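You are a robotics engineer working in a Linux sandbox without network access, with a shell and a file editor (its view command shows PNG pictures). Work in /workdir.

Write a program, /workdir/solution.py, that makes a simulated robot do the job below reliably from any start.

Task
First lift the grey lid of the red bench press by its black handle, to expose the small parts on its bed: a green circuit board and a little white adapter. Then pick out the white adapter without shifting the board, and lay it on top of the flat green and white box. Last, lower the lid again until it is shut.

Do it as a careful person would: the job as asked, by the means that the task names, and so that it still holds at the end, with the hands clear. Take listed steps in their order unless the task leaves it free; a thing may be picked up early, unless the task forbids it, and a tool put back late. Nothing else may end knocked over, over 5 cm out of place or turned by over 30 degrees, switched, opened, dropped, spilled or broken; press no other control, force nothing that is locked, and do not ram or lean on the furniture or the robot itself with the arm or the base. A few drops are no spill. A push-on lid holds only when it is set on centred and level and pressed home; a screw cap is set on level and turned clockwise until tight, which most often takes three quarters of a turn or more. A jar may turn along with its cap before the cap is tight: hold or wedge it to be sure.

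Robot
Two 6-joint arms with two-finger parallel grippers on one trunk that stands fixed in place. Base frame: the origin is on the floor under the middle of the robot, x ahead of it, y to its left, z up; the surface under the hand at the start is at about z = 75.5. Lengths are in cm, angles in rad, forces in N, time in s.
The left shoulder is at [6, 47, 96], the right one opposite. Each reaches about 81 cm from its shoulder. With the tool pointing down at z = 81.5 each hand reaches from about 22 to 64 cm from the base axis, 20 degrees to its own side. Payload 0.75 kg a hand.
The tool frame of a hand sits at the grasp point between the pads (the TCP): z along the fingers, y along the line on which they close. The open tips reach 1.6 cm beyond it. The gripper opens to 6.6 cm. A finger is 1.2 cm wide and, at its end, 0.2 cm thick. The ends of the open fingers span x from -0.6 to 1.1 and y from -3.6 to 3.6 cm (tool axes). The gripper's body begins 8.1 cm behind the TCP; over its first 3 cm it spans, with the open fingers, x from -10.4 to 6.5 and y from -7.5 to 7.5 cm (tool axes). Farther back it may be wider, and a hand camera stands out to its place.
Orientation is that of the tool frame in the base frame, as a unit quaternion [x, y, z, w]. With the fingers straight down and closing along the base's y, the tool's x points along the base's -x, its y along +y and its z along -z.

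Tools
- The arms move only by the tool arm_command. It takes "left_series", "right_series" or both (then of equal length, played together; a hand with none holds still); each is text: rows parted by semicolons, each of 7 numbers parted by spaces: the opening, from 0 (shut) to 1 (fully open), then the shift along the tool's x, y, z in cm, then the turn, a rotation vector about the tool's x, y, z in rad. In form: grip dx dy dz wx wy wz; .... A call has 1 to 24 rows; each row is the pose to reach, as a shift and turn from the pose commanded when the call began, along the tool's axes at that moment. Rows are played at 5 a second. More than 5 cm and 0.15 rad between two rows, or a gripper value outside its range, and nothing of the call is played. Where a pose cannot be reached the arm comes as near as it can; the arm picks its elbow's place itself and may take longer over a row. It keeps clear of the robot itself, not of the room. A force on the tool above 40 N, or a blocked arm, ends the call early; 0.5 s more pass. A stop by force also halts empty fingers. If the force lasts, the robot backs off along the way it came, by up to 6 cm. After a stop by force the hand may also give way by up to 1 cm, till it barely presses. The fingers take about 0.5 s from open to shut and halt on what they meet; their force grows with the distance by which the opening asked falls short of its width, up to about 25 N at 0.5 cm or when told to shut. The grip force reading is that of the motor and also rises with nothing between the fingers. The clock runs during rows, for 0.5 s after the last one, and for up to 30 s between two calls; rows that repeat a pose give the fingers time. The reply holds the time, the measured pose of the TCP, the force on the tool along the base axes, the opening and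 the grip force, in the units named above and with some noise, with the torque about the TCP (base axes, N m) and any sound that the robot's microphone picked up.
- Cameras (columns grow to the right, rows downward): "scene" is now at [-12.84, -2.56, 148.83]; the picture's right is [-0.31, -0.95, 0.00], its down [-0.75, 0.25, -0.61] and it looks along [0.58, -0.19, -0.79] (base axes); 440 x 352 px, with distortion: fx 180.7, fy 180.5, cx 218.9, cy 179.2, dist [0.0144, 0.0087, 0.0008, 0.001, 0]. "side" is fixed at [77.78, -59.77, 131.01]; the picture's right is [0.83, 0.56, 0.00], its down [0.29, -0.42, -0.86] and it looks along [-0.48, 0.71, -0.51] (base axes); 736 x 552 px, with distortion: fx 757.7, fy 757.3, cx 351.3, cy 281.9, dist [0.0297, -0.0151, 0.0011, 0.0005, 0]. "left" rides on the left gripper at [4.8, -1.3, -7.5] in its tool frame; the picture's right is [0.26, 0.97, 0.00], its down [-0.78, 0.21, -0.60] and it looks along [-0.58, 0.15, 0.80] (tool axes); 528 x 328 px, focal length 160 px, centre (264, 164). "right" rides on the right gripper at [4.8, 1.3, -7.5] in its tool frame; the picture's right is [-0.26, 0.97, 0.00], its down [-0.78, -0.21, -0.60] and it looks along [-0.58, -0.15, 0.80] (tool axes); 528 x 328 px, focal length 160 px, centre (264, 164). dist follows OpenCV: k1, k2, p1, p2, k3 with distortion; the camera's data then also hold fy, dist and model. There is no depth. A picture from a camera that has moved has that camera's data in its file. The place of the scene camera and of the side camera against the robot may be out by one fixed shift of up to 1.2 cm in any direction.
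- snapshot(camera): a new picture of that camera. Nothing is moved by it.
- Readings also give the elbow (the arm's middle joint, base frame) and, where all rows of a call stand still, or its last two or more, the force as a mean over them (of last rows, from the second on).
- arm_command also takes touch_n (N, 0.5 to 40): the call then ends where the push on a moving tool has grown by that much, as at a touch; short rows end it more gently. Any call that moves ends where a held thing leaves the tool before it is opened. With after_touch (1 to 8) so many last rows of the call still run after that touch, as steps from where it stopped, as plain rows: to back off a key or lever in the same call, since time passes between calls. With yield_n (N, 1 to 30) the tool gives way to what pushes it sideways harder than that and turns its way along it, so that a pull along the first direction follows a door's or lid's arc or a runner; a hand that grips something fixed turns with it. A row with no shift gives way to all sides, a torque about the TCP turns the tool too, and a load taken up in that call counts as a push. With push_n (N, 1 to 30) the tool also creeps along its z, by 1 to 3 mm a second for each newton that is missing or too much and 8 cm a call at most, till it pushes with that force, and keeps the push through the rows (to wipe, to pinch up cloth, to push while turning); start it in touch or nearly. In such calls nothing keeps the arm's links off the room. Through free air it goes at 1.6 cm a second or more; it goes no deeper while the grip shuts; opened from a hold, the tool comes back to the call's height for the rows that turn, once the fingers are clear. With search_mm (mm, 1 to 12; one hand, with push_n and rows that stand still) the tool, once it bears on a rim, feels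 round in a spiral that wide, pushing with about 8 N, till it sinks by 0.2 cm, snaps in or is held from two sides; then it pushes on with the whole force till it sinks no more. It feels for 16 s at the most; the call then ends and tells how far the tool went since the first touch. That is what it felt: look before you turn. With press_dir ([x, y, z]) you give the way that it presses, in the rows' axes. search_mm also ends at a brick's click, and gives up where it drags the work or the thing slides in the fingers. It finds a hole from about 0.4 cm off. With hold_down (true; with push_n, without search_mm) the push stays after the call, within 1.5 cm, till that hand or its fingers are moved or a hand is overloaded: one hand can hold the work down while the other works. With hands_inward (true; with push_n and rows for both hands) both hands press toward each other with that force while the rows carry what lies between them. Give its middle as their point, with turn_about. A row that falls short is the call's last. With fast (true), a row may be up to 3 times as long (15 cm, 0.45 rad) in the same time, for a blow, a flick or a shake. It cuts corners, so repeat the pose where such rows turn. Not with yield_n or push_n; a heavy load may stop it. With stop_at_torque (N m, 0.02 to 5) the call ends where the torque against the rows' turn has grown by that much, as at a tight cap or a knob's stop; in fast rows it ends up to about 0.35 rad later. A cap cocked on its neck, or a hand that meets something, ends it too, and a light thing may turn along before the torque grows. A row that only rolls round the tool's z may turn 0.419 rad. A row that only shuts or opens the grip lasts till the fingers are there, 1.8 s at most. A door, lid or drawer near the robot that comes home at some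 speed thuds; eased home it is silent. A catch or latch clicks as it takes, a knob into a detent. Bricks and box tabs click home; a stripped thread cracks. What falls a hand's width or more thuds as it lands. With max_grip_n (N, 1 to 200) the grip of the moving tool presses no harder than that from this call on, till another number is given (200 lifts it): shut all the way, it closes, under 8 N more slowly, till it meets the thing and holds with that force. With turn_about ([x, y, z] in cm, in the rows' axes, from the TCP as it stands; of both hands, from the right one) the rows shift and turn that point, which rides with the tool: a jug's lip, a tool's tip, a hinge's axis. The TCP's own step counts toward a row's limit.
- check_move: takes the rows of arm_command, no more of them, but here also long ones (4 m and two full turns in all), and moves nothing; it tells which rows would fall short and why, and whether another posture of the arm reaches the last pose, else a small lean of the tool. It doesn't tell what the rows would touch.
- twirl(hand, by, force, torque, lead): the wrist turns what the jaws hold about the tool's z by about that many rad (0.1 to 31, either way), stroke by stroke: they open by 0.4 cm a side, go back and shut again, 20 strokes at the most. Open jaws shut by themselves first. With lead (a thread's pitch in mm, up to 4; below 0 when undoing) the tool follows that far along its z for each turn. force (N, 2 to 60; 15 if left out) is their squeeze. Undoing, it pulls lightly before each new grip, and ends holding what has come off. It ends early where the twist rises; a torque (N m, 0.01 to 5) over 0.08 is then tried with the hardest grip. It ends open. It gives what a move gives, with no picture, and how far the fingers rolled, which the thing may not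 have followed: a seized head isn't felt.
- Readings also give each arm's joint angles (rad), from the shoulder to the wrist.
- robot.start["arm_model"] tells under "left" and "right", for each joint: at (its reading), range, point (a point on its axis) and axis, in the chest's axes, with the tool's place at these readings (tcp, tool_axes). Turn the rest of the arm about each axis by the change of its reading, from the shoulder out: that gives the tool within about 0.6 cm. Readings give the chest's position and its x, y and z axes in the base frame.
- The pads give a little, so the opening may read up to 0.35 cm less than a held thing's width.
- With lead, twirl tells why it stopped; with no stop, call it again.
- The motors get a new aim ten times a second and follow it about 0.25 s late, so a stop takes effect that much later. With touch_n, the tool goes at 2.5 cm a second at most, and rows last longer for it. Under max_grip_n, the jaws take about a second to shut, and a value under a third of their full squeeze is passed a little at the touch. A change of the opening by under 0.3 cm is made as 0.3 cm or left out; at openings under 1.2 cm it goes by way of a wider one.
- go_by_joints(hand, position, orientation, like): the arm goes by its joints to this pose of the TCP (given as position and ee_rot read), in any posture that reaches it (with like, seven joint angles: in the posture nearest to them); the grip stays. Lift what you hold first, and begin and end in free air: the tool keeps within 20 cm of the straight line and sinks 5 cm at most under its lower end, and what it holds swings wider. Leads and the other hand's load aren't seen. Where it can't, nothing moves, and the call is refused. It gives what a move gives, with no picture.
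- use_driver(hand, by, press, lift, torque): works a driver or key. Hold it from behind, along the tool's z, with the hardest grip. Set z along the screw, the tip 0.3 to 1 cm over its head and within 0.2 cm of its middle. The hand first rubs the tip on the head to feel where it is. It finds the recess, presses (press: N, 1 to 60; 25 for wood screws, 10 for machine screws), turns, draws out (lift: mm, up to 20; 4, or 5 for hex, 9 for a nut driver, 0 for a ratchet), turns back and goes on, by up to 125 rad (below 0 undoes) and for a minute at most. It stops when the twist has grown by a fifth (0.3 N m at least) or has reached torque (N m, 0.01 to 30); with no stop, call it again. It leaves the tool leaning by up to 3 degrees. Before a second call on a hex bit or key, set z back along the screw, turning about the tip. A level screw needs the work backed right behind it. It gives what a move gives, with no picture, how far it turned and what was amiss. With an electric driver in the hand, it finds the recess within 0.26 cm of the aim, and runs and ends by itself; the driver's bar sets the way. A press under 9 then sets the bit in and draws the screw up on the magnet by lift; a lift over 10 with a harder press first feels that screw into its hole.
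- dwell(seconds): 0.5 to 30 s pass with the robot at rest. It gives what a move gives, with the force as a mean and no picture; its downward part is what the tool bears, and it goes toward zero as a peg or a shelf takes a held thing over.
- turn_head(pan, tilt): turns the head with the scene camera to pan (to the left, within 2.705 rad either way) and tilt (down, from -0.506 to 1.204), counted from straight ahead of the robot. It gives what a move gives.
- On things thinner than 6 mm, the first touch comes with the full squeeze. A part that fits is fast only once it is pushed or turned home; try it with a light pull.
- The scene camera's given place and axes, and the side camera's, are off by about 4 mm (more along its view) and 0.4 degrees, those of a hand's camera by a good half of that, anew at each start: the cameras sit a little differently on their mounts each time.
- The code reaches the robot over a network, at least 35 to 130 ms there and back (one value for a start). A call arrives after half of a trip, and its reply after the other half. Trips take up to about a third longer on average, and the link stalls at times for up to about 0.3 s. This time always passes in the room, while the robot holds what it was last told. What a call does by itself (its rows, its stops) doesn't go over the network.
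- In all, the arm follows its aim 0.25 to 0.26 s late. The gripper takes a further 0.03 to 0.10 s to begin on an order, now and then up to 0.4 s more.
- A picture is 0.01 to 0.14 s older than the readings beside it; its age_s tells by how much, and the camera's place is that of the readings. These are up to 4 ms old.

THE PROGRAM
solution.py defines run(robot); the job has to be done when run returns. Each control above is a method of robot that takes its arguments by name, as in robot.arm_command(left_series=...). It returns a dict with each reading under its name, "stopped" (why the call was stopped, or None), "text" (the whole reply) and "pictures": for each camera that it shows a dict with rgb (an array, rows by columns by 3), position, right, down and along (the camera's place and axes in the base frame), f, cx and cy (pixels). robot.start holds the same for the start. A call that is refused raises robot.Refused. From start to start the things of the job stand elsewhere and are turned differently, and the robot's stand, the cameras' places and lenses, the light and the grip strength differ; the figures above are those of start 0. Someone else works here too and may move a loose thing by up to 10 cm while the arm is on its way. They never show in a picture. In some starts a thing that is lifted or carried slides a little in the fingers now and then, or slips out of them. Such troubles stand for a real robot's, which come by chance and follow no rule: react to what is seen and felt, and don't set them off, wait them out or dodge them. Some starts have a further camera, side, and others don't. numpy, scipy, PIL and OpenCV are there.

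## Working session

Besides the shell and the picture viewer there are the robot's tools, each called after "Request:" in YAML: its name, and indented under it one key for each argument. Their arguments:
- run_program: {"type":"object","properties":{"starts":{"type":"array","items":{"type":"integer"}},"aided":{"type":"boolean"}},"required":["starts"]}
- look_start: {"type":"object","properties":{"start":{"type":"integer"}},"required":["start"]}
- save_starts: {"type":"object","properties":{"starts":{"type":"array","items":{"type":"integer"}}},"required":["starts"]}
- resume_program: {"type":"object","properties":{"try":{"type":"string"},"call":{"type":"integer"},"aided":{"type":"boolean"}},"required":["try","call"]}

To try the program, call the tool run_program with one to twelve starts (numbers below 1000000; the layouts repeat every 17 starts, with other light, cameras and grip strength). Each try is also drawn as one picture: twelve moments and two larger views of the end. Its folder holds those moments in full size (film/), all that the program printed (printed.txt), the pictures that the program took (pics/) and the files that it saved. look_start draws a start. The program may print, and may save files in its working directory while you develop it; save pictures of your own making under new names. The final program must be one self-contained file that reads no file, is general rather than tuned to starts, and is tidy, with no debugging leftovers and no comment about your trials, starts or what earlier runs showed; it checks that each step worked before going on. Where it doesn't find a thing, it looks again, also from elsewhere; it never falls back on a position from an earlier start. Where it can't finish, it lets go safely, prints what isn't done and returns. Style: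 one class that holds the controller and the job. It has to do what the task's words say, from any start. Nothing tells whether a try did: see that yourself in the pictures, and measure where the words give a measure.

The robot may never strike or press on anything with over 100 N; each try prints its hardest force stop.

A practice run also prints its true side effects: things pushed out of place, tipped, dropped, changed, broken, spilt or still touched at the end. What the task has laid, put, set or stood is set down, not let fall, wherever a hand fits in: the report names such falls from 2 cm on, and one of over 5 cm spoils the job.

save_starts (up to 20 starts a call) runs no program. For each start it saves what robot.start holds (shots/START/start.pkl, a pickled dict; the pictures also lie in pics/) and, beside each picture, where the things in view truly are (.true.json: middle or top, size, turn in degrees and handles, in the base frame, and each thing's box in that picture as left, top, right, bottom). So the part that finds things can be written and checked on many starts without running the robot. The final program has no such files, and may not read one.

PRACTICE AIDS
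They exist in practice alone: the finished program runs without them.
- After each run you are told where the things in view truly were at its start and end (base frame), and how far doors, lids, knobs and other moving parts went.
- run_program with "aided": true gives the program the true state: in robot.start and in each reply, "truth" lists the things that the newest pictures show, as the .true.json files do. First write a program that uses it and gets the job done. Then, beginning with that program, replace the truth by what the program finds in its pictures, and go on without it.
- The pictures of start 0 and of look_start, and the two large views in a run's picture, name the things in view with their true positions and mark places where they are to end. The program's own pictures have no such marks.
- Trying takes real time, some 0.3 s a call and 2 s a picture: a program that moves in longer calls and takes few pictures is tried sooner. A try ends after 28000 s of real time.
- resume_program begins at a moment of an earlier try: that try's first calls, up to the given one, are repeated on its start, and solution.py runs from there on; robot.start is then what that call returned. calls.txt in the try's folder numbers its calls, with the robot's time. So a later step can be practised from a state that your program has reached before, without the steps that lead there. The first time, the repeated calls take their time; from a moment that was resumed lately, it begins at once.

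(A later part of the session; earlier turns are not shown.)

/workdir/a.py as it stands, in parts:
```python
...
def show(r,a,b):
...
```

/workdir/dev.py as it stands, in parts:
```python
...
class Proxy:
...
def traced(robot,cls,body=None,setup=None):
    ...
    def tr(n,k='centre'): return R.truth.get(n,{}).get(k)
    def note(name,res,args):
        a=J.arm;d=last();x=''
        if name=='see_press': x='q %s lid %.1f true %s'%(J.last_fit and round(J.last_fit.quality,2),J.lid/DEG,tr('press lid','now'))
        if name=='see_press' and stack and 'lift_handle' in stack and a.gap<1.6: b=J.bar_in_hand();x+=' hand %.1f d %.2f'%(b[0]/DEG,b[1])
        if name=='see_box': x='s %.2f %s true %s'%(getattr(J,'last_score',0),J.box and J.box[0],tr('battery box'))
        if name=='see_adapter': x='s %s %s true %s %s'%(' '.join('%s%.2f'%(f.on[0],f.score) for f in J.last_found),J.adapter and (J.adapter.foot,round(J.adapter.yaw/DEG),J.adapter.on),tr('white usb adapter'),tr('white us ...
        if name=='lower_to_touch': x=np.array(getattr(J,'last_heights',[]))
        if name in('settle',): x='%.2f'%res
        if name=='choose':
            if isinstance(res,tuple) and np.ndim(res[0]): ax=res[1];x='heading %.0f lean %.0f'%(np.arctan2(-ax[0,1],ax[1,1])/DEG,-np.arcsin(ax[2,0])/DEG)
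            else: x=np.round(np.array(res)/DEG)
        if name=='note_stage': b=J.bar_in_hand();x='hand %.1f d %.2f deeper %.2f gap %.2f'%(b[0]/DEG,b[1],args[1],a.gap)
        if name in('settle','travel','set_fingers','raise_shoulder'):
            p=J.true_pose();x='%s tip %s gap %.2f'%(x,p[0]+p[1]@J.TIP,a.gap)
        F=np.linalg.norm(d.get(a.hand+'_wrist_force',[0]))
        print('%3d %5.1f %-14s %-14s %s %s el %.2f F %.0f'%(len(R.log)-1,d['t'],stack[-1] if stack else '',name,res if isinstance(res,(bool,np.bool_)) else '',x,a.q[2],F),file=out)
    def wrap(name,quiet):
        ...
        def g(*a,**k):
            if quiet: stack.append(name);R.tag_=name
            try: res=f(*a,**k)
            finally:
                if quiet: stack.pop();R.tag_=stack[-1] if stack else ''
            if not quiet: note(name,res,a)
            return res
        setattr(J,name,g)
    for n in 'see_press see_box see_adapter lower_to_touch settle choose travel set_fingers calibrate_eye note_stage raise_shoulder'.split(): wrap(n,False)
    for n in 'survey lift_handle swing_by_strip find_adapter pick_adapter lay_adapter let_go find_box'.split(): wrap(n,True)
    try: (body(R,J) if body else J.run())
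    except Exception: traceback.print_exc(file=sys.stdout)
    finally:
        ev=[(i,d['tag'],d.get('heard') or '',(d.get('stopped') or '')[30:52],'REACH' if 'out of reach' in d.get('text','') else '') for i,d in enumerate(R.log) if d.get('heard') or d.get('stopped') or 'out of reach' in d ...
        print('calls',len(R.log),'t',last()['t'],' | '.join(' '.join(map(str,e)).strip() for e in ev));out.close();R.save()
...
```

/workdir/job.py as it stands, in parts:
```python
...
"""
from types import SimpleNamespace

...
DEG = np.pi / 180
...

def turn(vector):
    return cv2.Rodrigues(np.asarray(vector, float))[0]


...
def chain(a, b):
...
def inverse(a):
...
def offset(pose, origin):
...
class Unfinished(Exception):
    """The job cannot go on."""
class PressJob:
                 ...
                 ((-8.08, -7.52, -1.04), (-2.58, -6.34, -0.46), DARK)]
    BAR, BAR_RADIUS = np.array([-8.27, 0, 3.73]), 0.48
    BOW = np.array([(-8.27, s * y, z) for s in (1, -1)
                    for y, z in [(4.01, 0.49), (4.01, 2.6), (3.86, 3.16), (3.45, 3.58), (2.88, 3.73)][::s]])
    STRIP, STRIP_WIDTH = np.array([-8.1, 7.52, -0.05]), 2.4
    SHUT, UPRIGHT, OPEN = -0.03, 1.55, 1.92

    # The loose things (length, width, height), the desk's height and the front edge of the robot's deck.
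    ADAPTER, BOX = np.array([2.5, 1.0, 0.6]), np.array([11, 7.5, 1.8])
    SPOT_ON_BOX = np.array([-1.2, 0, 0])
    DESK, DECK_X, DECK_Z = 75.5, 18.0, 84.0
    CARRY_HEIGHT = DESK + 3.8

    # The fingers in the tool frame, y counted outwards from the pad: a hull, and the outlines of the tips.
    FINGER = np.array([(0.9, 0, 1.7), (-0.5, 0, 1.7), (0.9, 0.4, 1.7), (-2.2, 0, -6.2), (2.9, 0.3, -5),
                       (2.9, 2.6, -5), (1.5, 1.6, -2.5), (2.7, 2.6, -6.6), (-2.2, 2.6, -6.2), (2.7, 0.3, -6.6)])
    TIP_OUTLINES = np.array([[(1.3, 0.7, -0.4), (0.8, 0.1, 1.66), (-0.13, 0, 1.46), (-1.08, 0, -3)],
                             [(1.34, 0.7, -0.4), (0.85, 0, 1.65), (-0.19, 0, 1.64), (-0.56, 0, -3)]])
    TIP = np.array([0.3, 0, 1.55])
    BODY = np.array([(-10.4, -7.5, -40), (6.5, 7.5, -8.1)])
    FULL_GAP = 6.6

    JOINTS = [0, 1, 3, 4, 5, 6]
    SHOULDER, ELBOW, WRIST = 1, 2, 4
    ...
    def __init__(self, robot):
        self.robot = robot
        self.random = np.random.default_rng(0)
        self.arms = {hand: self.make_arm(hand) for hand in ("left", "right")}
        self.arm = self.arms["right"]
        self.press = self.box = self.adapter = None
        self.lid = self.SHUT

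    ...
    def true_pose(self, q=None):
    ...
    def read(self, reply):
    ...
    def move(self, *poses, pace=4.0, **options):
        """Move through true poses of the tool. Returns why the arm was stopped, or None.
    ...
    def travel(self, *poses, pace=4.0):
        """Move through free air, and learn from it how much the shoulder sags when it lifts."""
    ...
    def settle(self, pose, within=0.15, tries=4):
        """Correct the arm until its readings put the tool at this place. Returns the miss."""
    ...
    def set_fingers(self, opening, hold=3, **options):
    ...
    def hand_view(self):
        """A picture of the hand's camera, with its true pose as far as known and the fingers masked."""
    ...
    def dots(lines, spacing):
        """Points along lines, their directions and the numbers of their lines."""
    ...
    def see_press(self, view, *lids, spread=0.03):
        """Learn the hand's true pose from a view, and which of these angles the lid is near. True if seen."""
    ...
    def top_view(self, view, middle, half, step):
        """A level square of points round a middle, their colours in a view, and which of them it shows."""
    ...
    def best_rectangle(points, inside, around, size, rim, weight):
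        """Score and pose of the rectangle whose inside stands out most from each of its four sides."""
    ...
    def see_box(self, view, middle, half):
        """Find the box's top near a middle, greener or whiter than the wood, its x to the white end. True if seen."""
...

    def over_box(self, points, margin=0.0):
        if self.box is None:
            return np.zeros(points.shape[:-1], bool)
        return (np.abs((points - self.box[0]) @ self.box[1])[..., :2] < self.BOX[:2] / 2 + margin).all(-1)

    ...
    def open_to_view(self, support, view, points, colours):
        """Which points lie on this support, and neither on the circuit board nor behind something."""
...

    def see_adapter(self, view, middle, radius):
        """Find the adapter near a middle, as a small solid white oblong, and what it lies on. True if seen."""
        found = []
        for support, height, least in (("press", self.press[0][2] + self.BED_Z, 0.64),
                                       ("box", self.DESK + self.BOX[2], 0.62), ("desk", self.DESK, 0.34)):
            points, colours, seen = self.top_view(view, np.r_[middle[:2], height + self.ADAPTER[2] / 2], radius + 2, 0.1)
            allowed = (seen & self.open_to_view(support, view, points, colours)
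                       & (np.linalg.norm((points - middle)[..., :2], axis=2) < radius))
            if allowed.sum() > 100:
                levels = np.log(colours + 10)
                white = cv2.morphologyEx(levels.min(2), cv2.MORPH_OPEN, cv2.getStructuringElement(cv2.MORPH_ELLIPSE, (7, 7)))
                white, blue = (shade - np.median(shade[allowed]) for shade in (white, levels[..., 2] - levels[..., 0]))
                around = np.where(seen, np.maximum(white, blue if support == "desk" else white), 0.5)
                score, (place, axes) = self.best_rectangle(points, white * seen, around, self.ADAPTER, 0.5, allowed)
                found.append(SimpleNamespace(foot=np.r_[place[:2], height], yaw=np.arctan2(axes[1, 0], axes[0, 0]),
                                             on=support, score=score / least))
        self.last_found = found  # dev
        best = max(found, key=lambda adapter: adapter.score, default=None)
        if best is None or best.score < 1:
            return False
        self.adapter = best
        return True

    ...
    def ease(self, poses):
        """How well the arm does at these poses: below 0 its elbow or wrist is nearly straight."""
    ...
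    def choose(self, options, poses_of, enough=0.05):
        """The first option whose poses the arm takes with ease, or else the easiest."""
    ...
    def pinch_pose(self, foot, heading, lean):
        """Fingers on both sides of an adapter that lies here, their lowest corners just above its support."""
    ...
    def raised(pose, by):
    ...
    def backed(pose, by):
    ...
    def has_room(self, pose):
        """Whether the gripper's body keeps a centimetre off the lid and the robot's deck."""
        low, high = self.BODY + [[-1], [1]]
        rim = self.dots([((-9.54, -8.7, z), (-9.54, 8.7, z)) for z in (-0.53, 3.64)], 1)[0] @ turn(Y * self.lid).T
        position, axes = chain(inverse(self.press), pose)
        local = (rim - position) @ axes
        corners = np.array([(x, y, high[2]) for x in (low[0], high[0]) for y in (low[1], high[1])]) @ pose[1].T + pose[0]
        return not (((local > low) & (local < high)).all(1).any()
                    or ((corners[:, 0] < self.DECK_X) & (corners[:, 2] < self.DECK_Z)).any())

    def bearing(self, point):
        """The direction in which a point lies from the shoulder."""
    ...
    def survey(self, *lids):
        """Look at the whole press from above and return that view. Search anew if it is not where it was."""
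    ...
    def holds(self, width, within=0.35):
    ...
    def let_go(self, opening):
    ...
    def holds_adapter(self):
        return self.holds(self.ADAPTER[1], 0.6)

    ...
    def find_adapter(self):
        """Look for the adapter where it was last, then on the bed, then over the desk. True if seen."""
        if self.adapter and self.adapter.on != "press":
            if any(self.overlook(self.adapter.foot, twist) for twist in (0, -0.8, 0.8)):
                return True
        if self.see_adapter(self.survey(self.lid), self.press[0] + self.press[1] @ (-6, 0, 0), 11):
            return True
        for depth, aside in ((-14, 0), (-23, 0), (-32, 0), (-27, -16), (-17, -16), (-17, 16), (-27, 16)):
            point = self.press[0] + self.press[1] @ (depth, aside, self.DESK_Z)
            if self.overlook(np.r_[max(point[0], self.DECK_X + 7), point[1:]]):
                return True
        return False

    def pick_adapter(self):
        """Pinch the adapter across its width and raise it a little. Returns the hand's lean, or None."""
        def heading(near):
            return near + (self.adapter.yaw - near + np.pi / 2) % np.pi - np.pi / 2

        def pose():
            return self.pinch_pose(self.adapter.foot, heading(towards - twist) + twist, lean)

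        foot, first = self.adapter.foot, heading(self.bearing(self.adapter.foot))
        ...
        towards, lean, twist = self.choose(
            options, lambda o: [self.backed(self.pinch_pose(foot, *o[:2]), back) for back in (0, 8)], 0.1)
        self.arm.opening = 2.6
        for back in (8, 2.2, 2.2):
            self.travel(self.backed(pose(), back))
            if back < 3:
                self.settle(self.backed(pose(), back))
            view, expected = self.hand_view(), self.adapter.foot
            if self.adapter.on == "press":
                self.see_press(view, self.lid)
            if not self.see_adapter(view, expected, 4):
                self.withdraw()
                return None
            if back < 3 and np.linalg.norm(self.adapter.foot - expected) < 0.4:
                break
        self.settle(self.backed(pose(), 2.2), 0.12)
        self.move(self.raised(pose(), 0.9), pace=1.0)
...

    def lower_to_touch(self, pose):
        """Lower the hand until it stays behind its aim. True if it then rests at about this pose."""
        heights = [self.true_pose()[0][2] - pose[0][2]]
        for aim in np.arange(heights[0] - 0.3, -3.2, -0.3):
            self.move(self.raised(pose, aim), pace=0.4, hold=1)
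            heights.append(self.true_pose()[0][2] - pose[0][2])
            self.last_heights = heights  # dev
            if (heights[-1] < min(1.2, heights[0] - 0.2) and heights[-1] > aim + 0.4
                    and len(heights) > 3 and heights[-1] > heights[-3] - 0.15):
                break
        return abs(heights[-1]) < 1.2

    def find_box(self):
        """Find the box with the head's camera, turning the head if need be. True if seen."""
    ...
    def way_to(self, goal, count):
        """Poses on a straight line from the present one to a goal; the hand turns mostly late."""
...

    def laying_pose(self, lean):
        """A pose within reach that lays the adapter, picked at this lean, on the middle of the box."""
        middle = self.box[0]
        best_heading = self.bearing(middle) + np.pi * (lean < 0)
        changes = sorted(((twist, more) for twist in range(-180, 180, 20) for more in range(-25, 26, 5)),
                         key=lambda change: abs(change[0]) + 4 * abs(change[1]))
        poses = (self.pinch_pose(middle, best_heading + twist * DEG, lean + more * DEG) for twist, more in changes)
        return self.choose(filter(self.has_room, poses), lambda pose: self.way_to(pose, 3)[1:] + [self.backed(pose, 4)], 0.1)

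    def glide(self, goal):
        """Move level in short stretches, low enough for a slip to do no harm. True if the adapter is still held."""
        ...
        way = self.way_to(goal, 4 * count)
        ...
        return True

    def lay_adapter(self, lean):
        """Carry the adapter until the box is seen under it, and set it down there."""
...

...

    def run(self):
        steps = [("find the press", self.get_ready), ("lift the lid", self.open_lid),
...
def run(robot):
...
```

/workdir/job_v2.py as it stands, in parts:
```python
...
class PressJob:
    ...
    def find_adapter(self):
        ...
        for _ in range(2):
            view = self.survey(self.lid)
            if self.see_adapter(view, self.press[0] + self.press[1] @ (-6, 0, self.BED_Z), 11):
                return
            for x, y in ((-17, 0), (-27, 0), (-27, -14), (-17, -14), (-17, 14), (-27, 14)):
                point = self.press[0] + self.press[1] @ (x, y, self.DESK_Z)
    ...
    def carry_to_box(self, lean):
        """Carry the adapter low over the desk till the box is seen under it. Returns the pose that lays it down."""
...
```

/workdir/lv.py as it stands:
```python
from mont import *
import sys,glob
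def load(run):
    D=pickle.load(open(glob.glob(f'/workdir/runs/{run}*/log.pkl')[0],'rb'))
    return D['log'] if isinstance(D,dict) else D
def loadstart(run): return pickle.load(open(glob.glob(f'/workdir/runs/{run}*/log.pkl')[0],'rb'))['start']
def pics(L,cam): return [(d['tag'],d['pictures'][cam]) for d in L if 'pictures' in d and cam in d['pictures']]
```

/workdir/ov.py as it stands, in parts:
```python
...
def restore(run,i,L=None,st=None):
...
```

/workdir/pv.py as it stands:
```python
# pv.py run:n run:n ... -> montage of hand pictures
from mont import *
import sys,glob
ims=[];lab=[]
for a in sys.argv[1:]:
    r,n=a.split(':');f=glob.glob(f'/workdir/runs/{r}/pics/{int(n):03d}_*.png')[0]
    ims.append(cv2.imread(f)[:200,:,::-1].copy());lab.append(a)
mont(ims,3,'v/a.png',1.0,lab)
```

View /workdir/v/a.png

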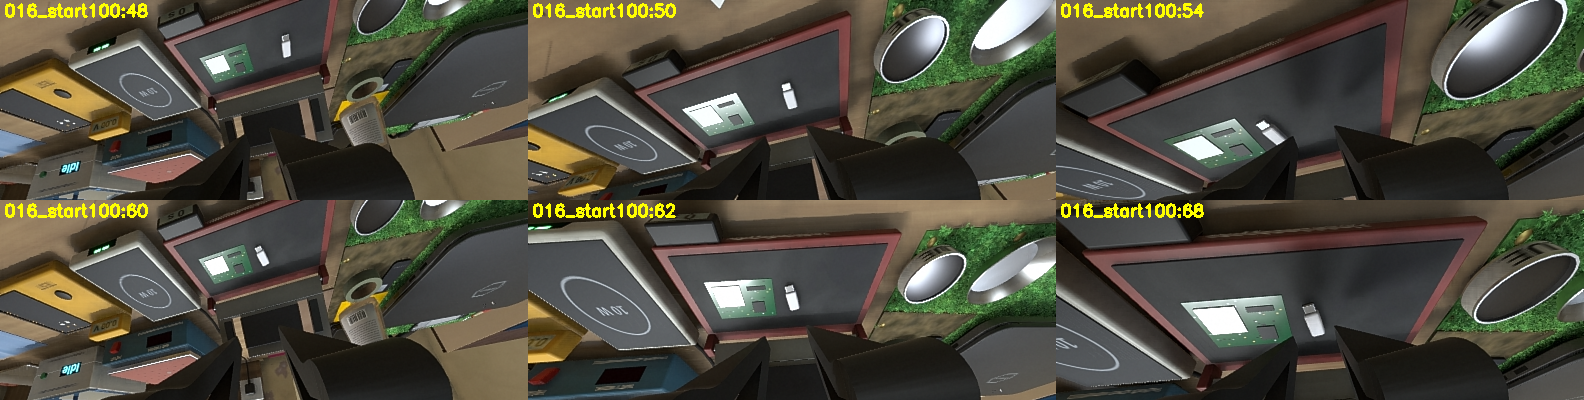

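View /workdir/v/b.png

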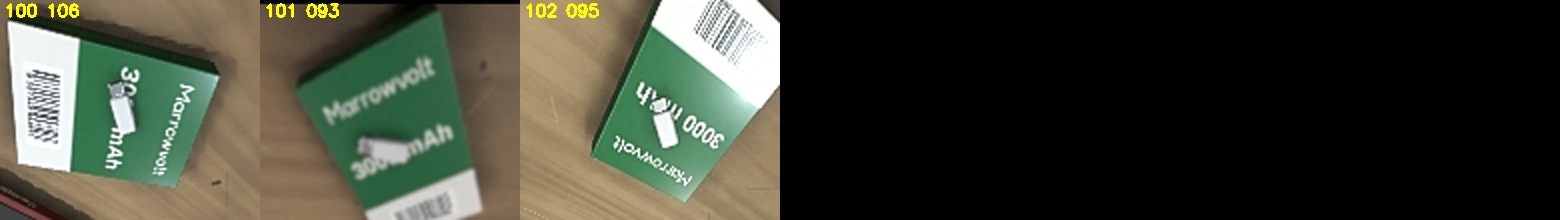

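```bash
cd /workdir && cp job.py job_v3.py && python - <<'EOF'
s=open('job.py').read()
def between(a,b,new):
    global s
    i=s.index(a);j=s.index(b,i)
    s=s[:i]+new+s[j:]
def rep(a,b):
    global s
    assert s.count(a)==1,(a,s.count(a))
    s=s.replace(a,b)
rep("    ADAPTER, BOX = np.array([2.5, 1.0, 0.6]), np.array([11, 7.5, 1.8])\n","    ADAPTER, BOARD, BOX = np.array([(2.5, 1.0, 0.6), (6.2, 4.2, 0.2), (11, 7.5, 1.8)])\n")
rep("self.press = self.box = self.adapter = None","self.press = self.box = self.board = self.adapter = None")
between("    def over_box(","    def see_adapter",'''    def see_board(self, view):
        """Find the circuit board on the bed: it is greener or brighter than the bed."""
        points, colours, seen = self.top_view(view, self.bed_middle() + Z * self.BOARD[2], 10, 0.15)
        seen &= self.over_bed(points)
        self.board = None
        if seen.sum() > 200:
            red, green, _ = np.log((colours + 10) / (np.median(colours[seen], axis=0) + 10)).transpose(2, 0, 1)
            evidence = np.where(seen, np.clip(np.maximum(green - red - 0.15, green - 0.5) / 0.1, -1, 1), -1)
            score, pose = self.best_rectangle(points, evidence, evidence, self.BOARD, 0.3, 1)
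            self.last_score = score  # dev
            self.board = pose if score > 0.8 else None

    @staticmethod
    def over(points, pose, size, margin):
        """Which points lie over the rectangle of this pose (which may be unknown) and size."""
        if pose is None:
            return np.zeros(points.shape[:-1], bool)
        return (np.abs((points - pose[0]) @ pose[1])[..., :2] < np.array(size[:2]) / 2 + margin).all(-1)

    def bed_middle(self):
        return self.press[0] + self.press[1] @ (-5.5, 0, self.BED_Z)

    def over_bed(self, points):
        return self.over(points, (self.bed_middle(), self.press[1]), (9, 19.4), 0)

    def over_box(self, points, margin=0.0):
        return self.over(points, self.box, self.BOX, margin)

    def over_press(self, points, margin):
        return np.any([self.over(points, chain(self.press, (np.add(low, high) / 2, np.eye(3))), np.subtract(high, low), margin)
                       for low, high, _ in self.BASE_PARTS], axis=0)

    def lying_on(self, support, points, eye):
        """Which points lie on this support, and neither on the board nor, for this eye, behind something."""
        if support == "box":
            return self.over_box(points)
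        if support == "bed":
            return self.over_bed(points) & ~self.over(points, self.board, self.BOARD, 0.1)
        above = points + (eye - points) * 1.5 / (eye[2] - self.DESK)
        covered = self.over_press(points, 0.3) | self.over_press(above, 1) | self.over_box(points, 0.3) | self.over_box(above, 1)
        return (((points - self.press[0]) @ self.press[1])[..., 0] < -8) & ~covered

''')
rep('(("press", self.press[0][2] + self.BED_Z, 0.64),\n                                       ("box",','(("bed", self.bed_middle()[2], 0.64),\n                                       ("box",')
rep("self.open_to_view(support, view, points, colours)","self.lying_on(support, points, view.pose[0])")
s=s.replace('.on == "press"','.on == "bed"').replace('.on != "press"','.on != "bed"')
rep('''        if self.see_adapter(self.survey(self.lid), self.press[0] + self.press[1] @ (-6, 0, 0), 11):
''','''        view = self.survey(self.lid)
        self.see_board(view)
        if self.see_adapter(view, self.bed_middle(), 12):
''')
open('job.py','w').write(s)
EOF
cat > tbo.py <<'EOF'
from ov import *
import sys
for r in sys.argv[1:]:
    L=load(r);st=loadstart(r);T={};board=None
    for i,d in enumerate(L):
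        T.update(d['truth'])
        if 'right' not in d.get('pictures',{}) or d['tag'] not in('survey','pick_adapter') or T.get('press lid',{}).get('now',0)<100: continue
        J=restore(r,i,L,st);v=J.hand_view();J.lid=J.OPEN;J.see_press(v,J.OPEN);off=J.press[0]-T['press lid']['pivot']
        x=''
        if d['tag']=='survey':
            J.see_board(v);board=J.board;x='board %.2f %s'%(J.last_score,board and ((board[0]-off-T['green circuit board']['centre'])[:2].round(2),round(np.arctan2(board[1][1,0],board[1][0,0])/DEG)))
        if board is None: continue
        J.board=None;J.see_adapter(v,board[0],3.5)
        print(r[4:],i,d['tag'][:4],x,'shield',' '.join('%s %.2f'%(f.on,f.score) for f in J.last_found))
EOF
python tbo.py 015_start9 015_start12 015_start14 015_start38 012_start6 012_start8 011_start7
```

```text
start9 35 surv board 1.68 (array([0., 0.]), -90) shield bed 0.60
start9 37 surv board 1.60 (array([0., 0.]), 90) shield bed 0.61
start9 39 pick  shield bed 0.73
start9 41 pick  shield bed 0.81
start9 78 surv board 1.65 (array([0., 0.]), 90) shield bed 0.59
start9 96 surv board 1.64 (array([0., 0.]), -90) shield bed 0.60
start9 112 surv board 1.59 (array([0., 0.]), 90) shield bed 0.59
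start12 33 surv board 1.51 (array([0., 0.]), 90) shield bed 0.61
start12 35 surv board 1.48 (array([0., 0.]), 90) shield bed 0.61
start12 37 pick  shield bed 0.50
start12 39 pick  shield bed 0.72
start12 70 surv board 1.46 (array([0., 0.]), 90) shield bed 0.62
start14 37 surv board 1.43 (array([0., 0.]), 90) shield bed 0.57
start14 39 surv board 1.40 (array([0., 0.]), 90) shield bed 0.57
start14 41 pick  shield bed 0.65
start14 44 pick  shield bed 0.65
start14 83 surv board 1.36 (array([0., 0.]), 89) shield bed 0.56
start14 89 surv board 1.39 (array([0., 0.]), 89) shield bed 0.55
start38 39 surv board 1.61 (array([-0.15,  0.19]), 88) shield bed 0.75
start38 41 surv board 1.60 (array([-0.15,  0.19]), 88) shield bed 0.72
start38 43 pick  shield bed 0.87
start38 48 pick  shield bed 0.95
start38 77 surv board 1.62 (array([-0.15,  0.19]), 88) shield bed 0.75
start6 35 surv board 1.68 (array([0., 0.]), -90) shield bed 0.69
start6 37 surv board 1.68 (array([0., 0.]), -90) shield bed 0.68
start6 39 pick  shield bed 0.52
start6 41 pick  shield bed 0.68
start6 74 surv board 1.67 (array([0., 0.]), -90) shield bed 0.71
start8 32 surv board 1.68 (array([0., 0.]), -90) shield bed 0.65
start8 34 surv board 1.65 (array([0., 0.]), -90) shield bed 0.65
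start8 36 pick  shield bed 0.64
start8 38 pick  shield bed 0.84
start8 72 surv board 1.65 (array([0., 0.]), -90) shield bed 0.64
start7 31 surv board 1.67 (array([0., 0.]), -90) shield bed 0.53
start7 33 surv board 1.65 (array([0., 0.]), -90) shield bed 0.54
start7 35 pick  shield bed 0.40
start7 41 pick  shield bed 0.70
start7 72 surv board 1.68 (array([0., 0.]), -90) shield bed 0.52
```

```bash
cd /workdir && python - <<'EOF'
s=open('job.py').read()
def between(a,b,new):
    global s
    i=s.index(a);j=s.index(b,i)
    s=s[:i]+new+s[j:]
def rep(a,b):
    global s
    assert s.count(a)==1,(a,s.count(a))
    s=s.replace(a,b)
rep("self.board = self.adapter = None","self.board = self.adapter = self.pinch = None")
rep("        return self.holds(self.ADAPTER[1], 0.6)","        return self.holds(self.pinch.width, 0.6)")
rep('''        rim = self.dots([((-9.54, -8.7, z), (-9.54, 8.7, z)) for z in (-0.53, 3.64)], 1)[0] @ turn(Y * self.lid).T
        position, axes = chain(inverse(self.press), pose)
        local = (rim - position) @ axes
''','''        lid = np.array([(x, y, z) for x, z in ((-3, -1), (-6, -1), (-9.5, -0.5), (-8.7, 4.2)) for y in range(-9, 10)])
        position, axes = chain(inverse(self.press), pose)
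        local = (lid @ turn(Y * self.lid).T - position) @ axes
''')
between("    def pick_adapter(","    def lower_to_touch",'''    def place_pinch(self, pinch):
        """The pose of a pinch, shifted so that no finger comes down on the board, and the room beside the adapter."""
        heading = pinch.heading + wrap(self.adapter.yaw + pinch.angle - pinch.heading, np.pi)
        along, across, _ = turn(Z * heading).T
        steps, rooms = np.arange(0, 1.7, 0.05), []
        for side in (1, -1):
            lane = (self.adapter.foot + side * (pinch.span / 2 + steps[:, None, None]) * across
                    + np.linspace(-1, 1, 5)[:, None] * along)
            rooms.append(steps[self.over(lane, self.board, self.BOARD, 0).any(1)].min(initial=1.7))
        play = np.clip((np.array(rooms) - 0.25) / 2, 0.15, self.FINGER_PLAY)
        return self.pinch_pose(self.adapter.foot + across * (play[0] - play[1]), heading, pinch.lean), min(rooms)

    def choose_pinch(self):
        """Across the adapter if possible, else end to end; squarely if possible, else a little askew."""
        pinches = []
        for quarter, twist, lean in product(range(4), (0, 10, -10, 20, -20), range(-30, 51, 5)):
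            angle, (width, span) = (90 * quarter + twist) * DEG, self.PINCH_SIZES[quarter % 2]
            pinch = SimpleNamespace(angle=angle, heading=self.adapter.yaw + angle, lean=lean * DEG, width=width, span=span)
            pinch.pose, room = self.place_pinch(pinch)
            aside = abs(wrap(pinch.heading - self.bearing(self.adapter.foot), 2 * np.pi))
            pinch.cost = abs(lean - 22) / 10 + abs(twist) / 6 + 3 * (quarter % 2) + aside + 10 * max(0.8 - room, 0)
            pinches.append(pinch)
        pinches = (pinch for pinch in sorted(pinches, key=lambda p: p.cost) if self.has_room(pinch.pose))
        return self.choose(pinches, lambda p: [p.pose, self.backed(p.pose, 8)], 0.1)

    def approach_adapter(self):
        """Bring the open fingers just over the adapter, following it by sight. Returns the pinch's pose, or None."""
        pinch = self.pinch = self.choose_pinch()
        self.arm.opening, pose = pinch.span + 2 * self.FINGER_PLAY, pinch.pose
        for back in (8, 2.2, 2.2, 2.2):
            self.travel(self.backed(pose, back))
            if back < 3:
                self.settle(self.backed(pose, back))
            view, last = self.hand_view(), pose
            if self.adapter.on == "bed":
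                self.see_press(view, self.lid)
            if not self.see_adapter(view, self.adapter.foot, 4):
                return None
            pose = self.place_pinch(pinch)[0]
            if np.linalg.norm(offset(pose, pinch.pose) * [1, 1, 1, 6, 6, 6]) > 3 or self.ease([pose]) < -0.4:
                return None
            if back < 3 and np.linalg.norm(pose[0] - last[0]) < 0.4:
                break
        self.settle(self.backed(pose, 2.2), 0.12)
        self.move(self.raised(pose, 0.9), pace=1.0)
        self.settle(self.raised(pose, 0.9))
        return pose

    def pick_adapter(self):
        """Pinch the adapter with the fingertips resting beside it, and raise it a little. True if it is held."""
        pose = self.approach_adapter()
        if pose is not None and self.lower_to_touch(pose):
            self.set_fingers(0, max_grip_n=15)
        if self.holds_adapter():
            lifted = self.raised(self.true_pose(), self.CARRY_HEIGHT - self.adapter.foot[2])
            self.travel(lifted, pace=0.8)
            self.settle(lifted, 0.5, tries=2)
        if not self.holds_adapter():
            self.let_go(self.pinch.span + self.FINGER_PLAY)
        return self.holds_adapter()

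''')
between("    def laying_pose(","    def glide",'''    def laying_pose(self):
        """A pose within reach that lays the adapter about level on the middle of the box."""
        middle, lean = self.box[0], self.pinch.lean
        heading = self.bearing(middle) + np.pi * (lean < 0)
        changes = sorted(product(range(-180, 180, 20), range(-25, 26, 5)), key=lambda c: abs(c[0]) + 4 * abs(c[1]))
        poses = (self.pinch_pose(middle, heading + twist * DEG, lean + more * DEG) for twist, more in changes)
        return self.choose(filter(self.has_room, poses), lambda p: self.way_to(p, 3)[1:] + [self.backed(p, 4)], 0.1)

''')
between("    def lay_adapter(","    def run(self)",'''    def carry_to_box(self):
        """Carry the adapter until the box is seen under it. Returns the pose that lays it down, or None if it slipped."""
        start = self.true_pose()
        for _ in range(4):
            if not self.find_box():
                break
            for _ in range(3):
                middle, pose = self.box[0], self.laying_pose()
                if not self.glide(self.raised(pose, self.CARRY_HEIGHT - middle[2])):
                    return None
                if not self.see_box(self.hand_view(), middle, 18):
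                    break
                if np.linalg.norm(self.box[0] - middle) < 2:
                    pose = pose[0] + self.spot_on_box() - middle, pose[1]
                    return pose if self.glide(self.raised(pose, self.CARRY_HEIGHT - middle[2])) else None
            if not self.glide(start):
                return None
        self.lower_to_touch(self.raised(start, self.adapter.foot[2] - self.CARRY_HEIGHT))
        raise Unfinished("the box is not to be seen")

    def spot_on_box(self):
        """A place near the box's middle, but clear of its white end, where the adapter would not show."""
        return self.box[0] - 1.2 * self.box[1][:, 0]

    def lay_adapter(self):
        pose = self.carry_to_box()
        if pose is not None:
            self.adapter.foot, self.adapter.on = self.spot_on_box(), "box" if self.lower_to_touch(pose) else "desk"
        self.let_go(self.pinch.width + 2 * self.FINGER_PLAY)

    def move_adapter(self):
        """Glare or print can hide the adapter on the box: let go there and seen nowhere else, it counts as laid."""
        for _ in range(8):
            seen = self.find_adapter()
            if self.adapter and self.adapter.on == "box" and self.over_box(self.adapter.foot, -1):
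                return
            if seen and self.pick_adapter():
                self.lay_adapter()
        raise Unfinished("the adapter does not get onto the box" if seen else "the adapter is not to be seen")

''')
rep("    SPOT_ON_BOX = np.array([-1.2, 0, 0])\n","")
rep("    CARRY_HEIGHT = DESK + 3.8\n",'''    CARRY_HEIGHT = DESK + 3.8

    # Pinching the adapter across or end to end: its width, the span it may take up, and the play on each side.
    PINCH_SIZES, FINGER_PLAY = ((1.0, 1.0), (2.8, 3.4)), 0.7
''')
rep("from types import SimpleNamespace","from itertools import product\nfrom types import SimpleNamespace")
rep("def turn(vector):",'''def wrap(angle, period):
    return (angle + period / 2) % period - period / 2


def turn(vector):''')
open('job.py','w').write(s)
d=open('dev.py').read()
d=d.replace("            else: x=np.round(np.array(res)/DEG)\n","""            elif hasattr(res,'cost'): x='heading %.0f angle %.0f lean %.0f cost %.1f room %.2f'%(res.heading/DEG,res.angle/DEG,res.lean/DEG,res.cost,J.place_pinch(res)[1])
            else: x=np.round(np.array(res)/DEG)
""")
d=d.replace("        if name=='see_box':","        if name=='see_board': x='s %.2f %s true %s'%(J.last_score,J.board and J.board[0],tr('green circuit board'))\n        if name=='see_box':").replace("'see_press see_box","'see_press see_board see_box")
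open('dev.py','w').write(d)
EOF
cat > tp.py <<'EOF'
from ov import *
import time
for r,i in (('015_start9',37),('015_start38',41),('015_start12',35)):
    J=restore(r,i);v=J.hand_view();J.lid=J.OPEN;J.see_press(v,J.OPEN);J.see_board(v);print(r)
    for x,y in ((-5.6,4),(-5.3,0.1),(-5.3,0.6),(-2.2,4),(-8.5,8),(-8.6,-4),(-2.2,8)):
        o=[]
        for yaw in (0,30,60,90,120,150):
            J.adapter=types.SimpleNamespace(foot=J.press[0]+J.press[1]@(x,y,J.BED_Z),yaw=yaw*DEG,on='bed');t=time.time()
            try: p=J.choose_pinch();o.append('%4.0f/%3.0f/%3.0f r%.1f e%.1f'%(wrap(p.heading/DEG,360),wrap(p.angle/DEG,180),p.lean/DEG,J.place_pinch(p)[1],J.ease([p.pose])))
            except Unfinished: o.append('none')
        print((x,y),' | '.join(o),'%.1fs'%(time.time()-t))
EOF
python tp.py
```

```text
015_start9
(-5.6, 4)    0/  0/ 30 r1.7 e0.1 |   30/  0/ 20 r1.7 e0.2 |   60/  0/ 25 r1.7 e0.2 |   70/-20/ 30 r1.7 e0.3 |   30/-90/ 20 r1.7 e0.2 |   60/-90/ 25 r1.7 e0.2 0.1s
(-5.3, 0.1)    0/  0/ 20 r0.5 e0.2 |   30/  0/ 20 r0.1 e0.3 |   60/  0/ 25 r0.0 e0.3 |    0/-90/ 20 r0.0 e0.2 |   30/-90/ 20 r0.0 e0.3 |  -10/ 20/ 20 r0.4 e0.1 0.1s
(-5.3, 0.6)    0/  0/ 20 r1.0 e0.2 |   30/  0/ 20 r0.7 e0.3 |   60/  0/ 25 r0.8 e0.3 |   70/-20/ 30 r1.2 e0.3 |   30/-90/ 20 r0.0 e0.3 |  -10/ 20/ 25 r0.9 e0.1 0.1s
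(-2.2, 4)   10/ 10/ 35 r1.7 e0.1 |   30/  0/ 30 r1.7 e0.2 |   40/-20/ 40 r1.7 e0.0 |   10/-80/ 35 r1.7 e0.1 |   30/-90/ 30 r1.7 e0.2 |   40/ 70/ 40 r1.7 e0.0 0.3s
(-8.5, 8)   10/ 10/ 30 r1.7 e0.1 |   30/  0/ 25 r1.7 e0.2 |   60/  0/ 20 r1.7 e0.1 |   90/  0/ 25 r1.7 e0.1 |   30/-90/ 25 r1.7 e0.2 |   60/-90/ 20 r1.7 e0.1 0.1s
(-8.6, -4)    0/  0/ 20 r1.7 e0.4 |   10/-20/ 20 r0.7 e0.4 |   60/  0/ 20 r0.4 e0.3 |   90/  0/ 20 r0.7 e0.4 |  100/-20/ 20 r0.6 e0.4 |  -10/ 20/ 20 r0.8 e0.4 0.1s
(-2.2, 8)   20/ 20/ 45 r1.7 e0.1 |   30/  0/ 40 r1.7 e0.1 |   40/-20/ 40 r1.7 e0.1 |   20/-70/ 45 r1.7 e0.1 |   30/-90/ 40 r1.7 e0.1 |   40/ 70/ 40 r1.7 e0.1 0.5s
015_start38
(-5.6, 4)    0/  0/ 30 r1.7 e0.1 |   30/  0/ 25 r1.7 e0.1 |   60/  0/ 30 r1.7 e0.1 |    0/-90/ 30 r1.7 e0.1 |   30/-90/ 25 r1.7 e0.1 |   60/-90/ 30 r1.7 e0.1 0.2s
(-5.3, 0.1)    0/  0/ 20 r0.5 e0.1 |   30/  0/ 20 r0.1 e0.2 |   60/  0/ 25 r0.0 e0.2 |    0/-90/ 20 r0.0 e0.1 |   30/-90/ 20 r0.0 e0.2 |  -10/ 20/ 25 r0.4 e0.1 0.1s
(-5.3, 0.6)    0/  0/ 25 r1.0 e0.2 |   30/  0/ 20 r0.7 e0.2 |   60/  0/ 30 r0.9 e0.2 |   70/-20/ 35 r1.3 e0.2 |   30/-90/ 20 r0.0 e0.2 |  -10/ 20/ 25 r0.9 e0.1 0.1s
(-2.2, 4)    0/  0/ 45 r1.7 e0.1 |   30/  0/ 35 r1.7 e0.1 |  -10/-70/ 50 r1.7 e0.0 |    0/-90/ 45 r1.7 e0.1 |   30/-90/ 35 r1.7 e0.1 |  -10/ 20/ 50 r1.7 e0.0 0.3s
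(-8.5, 8)    0/  0/ 35 r1.7 e0.1 |   30/  0/ 25 r1.7 e0.1 |   60/  0/ 25 r1.7 e0.1 |   80/-10/ 40 r1.7 e0.1 |   30/-90/ 25 r1.7 e0.1 |   60/-90/ 25 r1.7 e0.1 0.2s
(-8.6, -4)    0/  0/ 20 r1.7 e0.3 |   10/-20/ 20 r0.6 e0.3 |   60/  0/ 20 r0.4 e0.3 |   90/  0/ 20 r0.7 e0.2 |  100/-20/ 20 r0.6 e0.2 |  -10/ 20/ 20 r1.0 e0.3 0.1s
(-2.2, 8)   20/ 20/ 45 r1.7 e0.1 |   20/-10/ 45 r1.7 e0.1 |   40/-20/ 45 r1.7 e0.1 |   20/-70/ 45 r1.7 e0.1 |   20/ 80/ 45 r1.7 e0.1 |   40/ 70/ 45 r1.7 e0.1 0.5s
015_start12
(-5.6, 4)    0/  0/ 20 r1.7 e0.3 |   30/  0/ 20 r1.7 e0.4 |   60/  0/ 25 r1.7 e0.3 |    0/-90/ 20 r1.7 e0.3 |   30/-90/ 20 r1.7 e0.4 |  -30/  0/ 20 r1.7 e0.2 0.1s
(-5.3, 0.1)    0/  0/ 20 r0.5 e0.4 |   30/  0/ 20 r0.1 e0.3 |   60/  0/ 25 r0.0 e0.2 |    0/-90/ 20 r0.0 e0.4 |   30/-90/ 20 r0.0 e0.3 |  -20/ 10/ 20 r0.2 e0.3 0.1s
(-5.3, 0.6)    0/  0/ 20 r1.0 e0.4 |   30/  0/ 20 r0.7 e0.3 |   60/  0/ 25 r0.8 e0.2 |   70/-20/ 30 r1.2 e0.2 |  -50/ 10/ 25 r0.7 e0.2 |  -30/  0/ 20 r0.7 e0.3 0.1s
(-2.2, 4)    0/  0/ 20 r1.7 e0.3 |   30/  0/ 30 r1.7 e0.1 |  -30/-90/ 30 r1.7 e0.1 |    0/-90/ 20 r1.7 e0.3 |   30/-90/ 30 r1.7 e0.1 |  -30/  0/ 30 r1.7 e0.1 0.1s
(-8.5, 8)    0/  0/ 20 r1.7 e0.3 |   30/  0/ 20 r1.7 e0.4 |   60/  0/ 20 r1.7 e0.4 |   90/  0/ 20 r1.7 e0.3 |   30/-90/ 20 r1.7 e0.4 |  -30/  0/ 20 r1.7 e0.2 0.1s
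(-8.6, -4)    0/  0/ 20 r1.7 e0.3 |   10/-20/ 20 r0.8 e0.3 |   60/  0/ 20 r0.4 e0.2 |   90/  0/ 20 r0.7 e0.4 |  -60/  0/ 20 r0.4 e0.4 |  -10/ 20/ 20 r0.8 e0.4 0.1s
(-2.2, 8)    0/  0/ 20 r1.7 e0.1 |   30/  0/ 30 r1.7 e0.2 |  -10/-70/ 25 r1.7 e0.1 |    0/-90/ 20 r1.7 e0.1 |   30/-90/ 30 r1.7 e0.2 |  -10/ 20/ 25 r1.7 e0.1 0.2s
```

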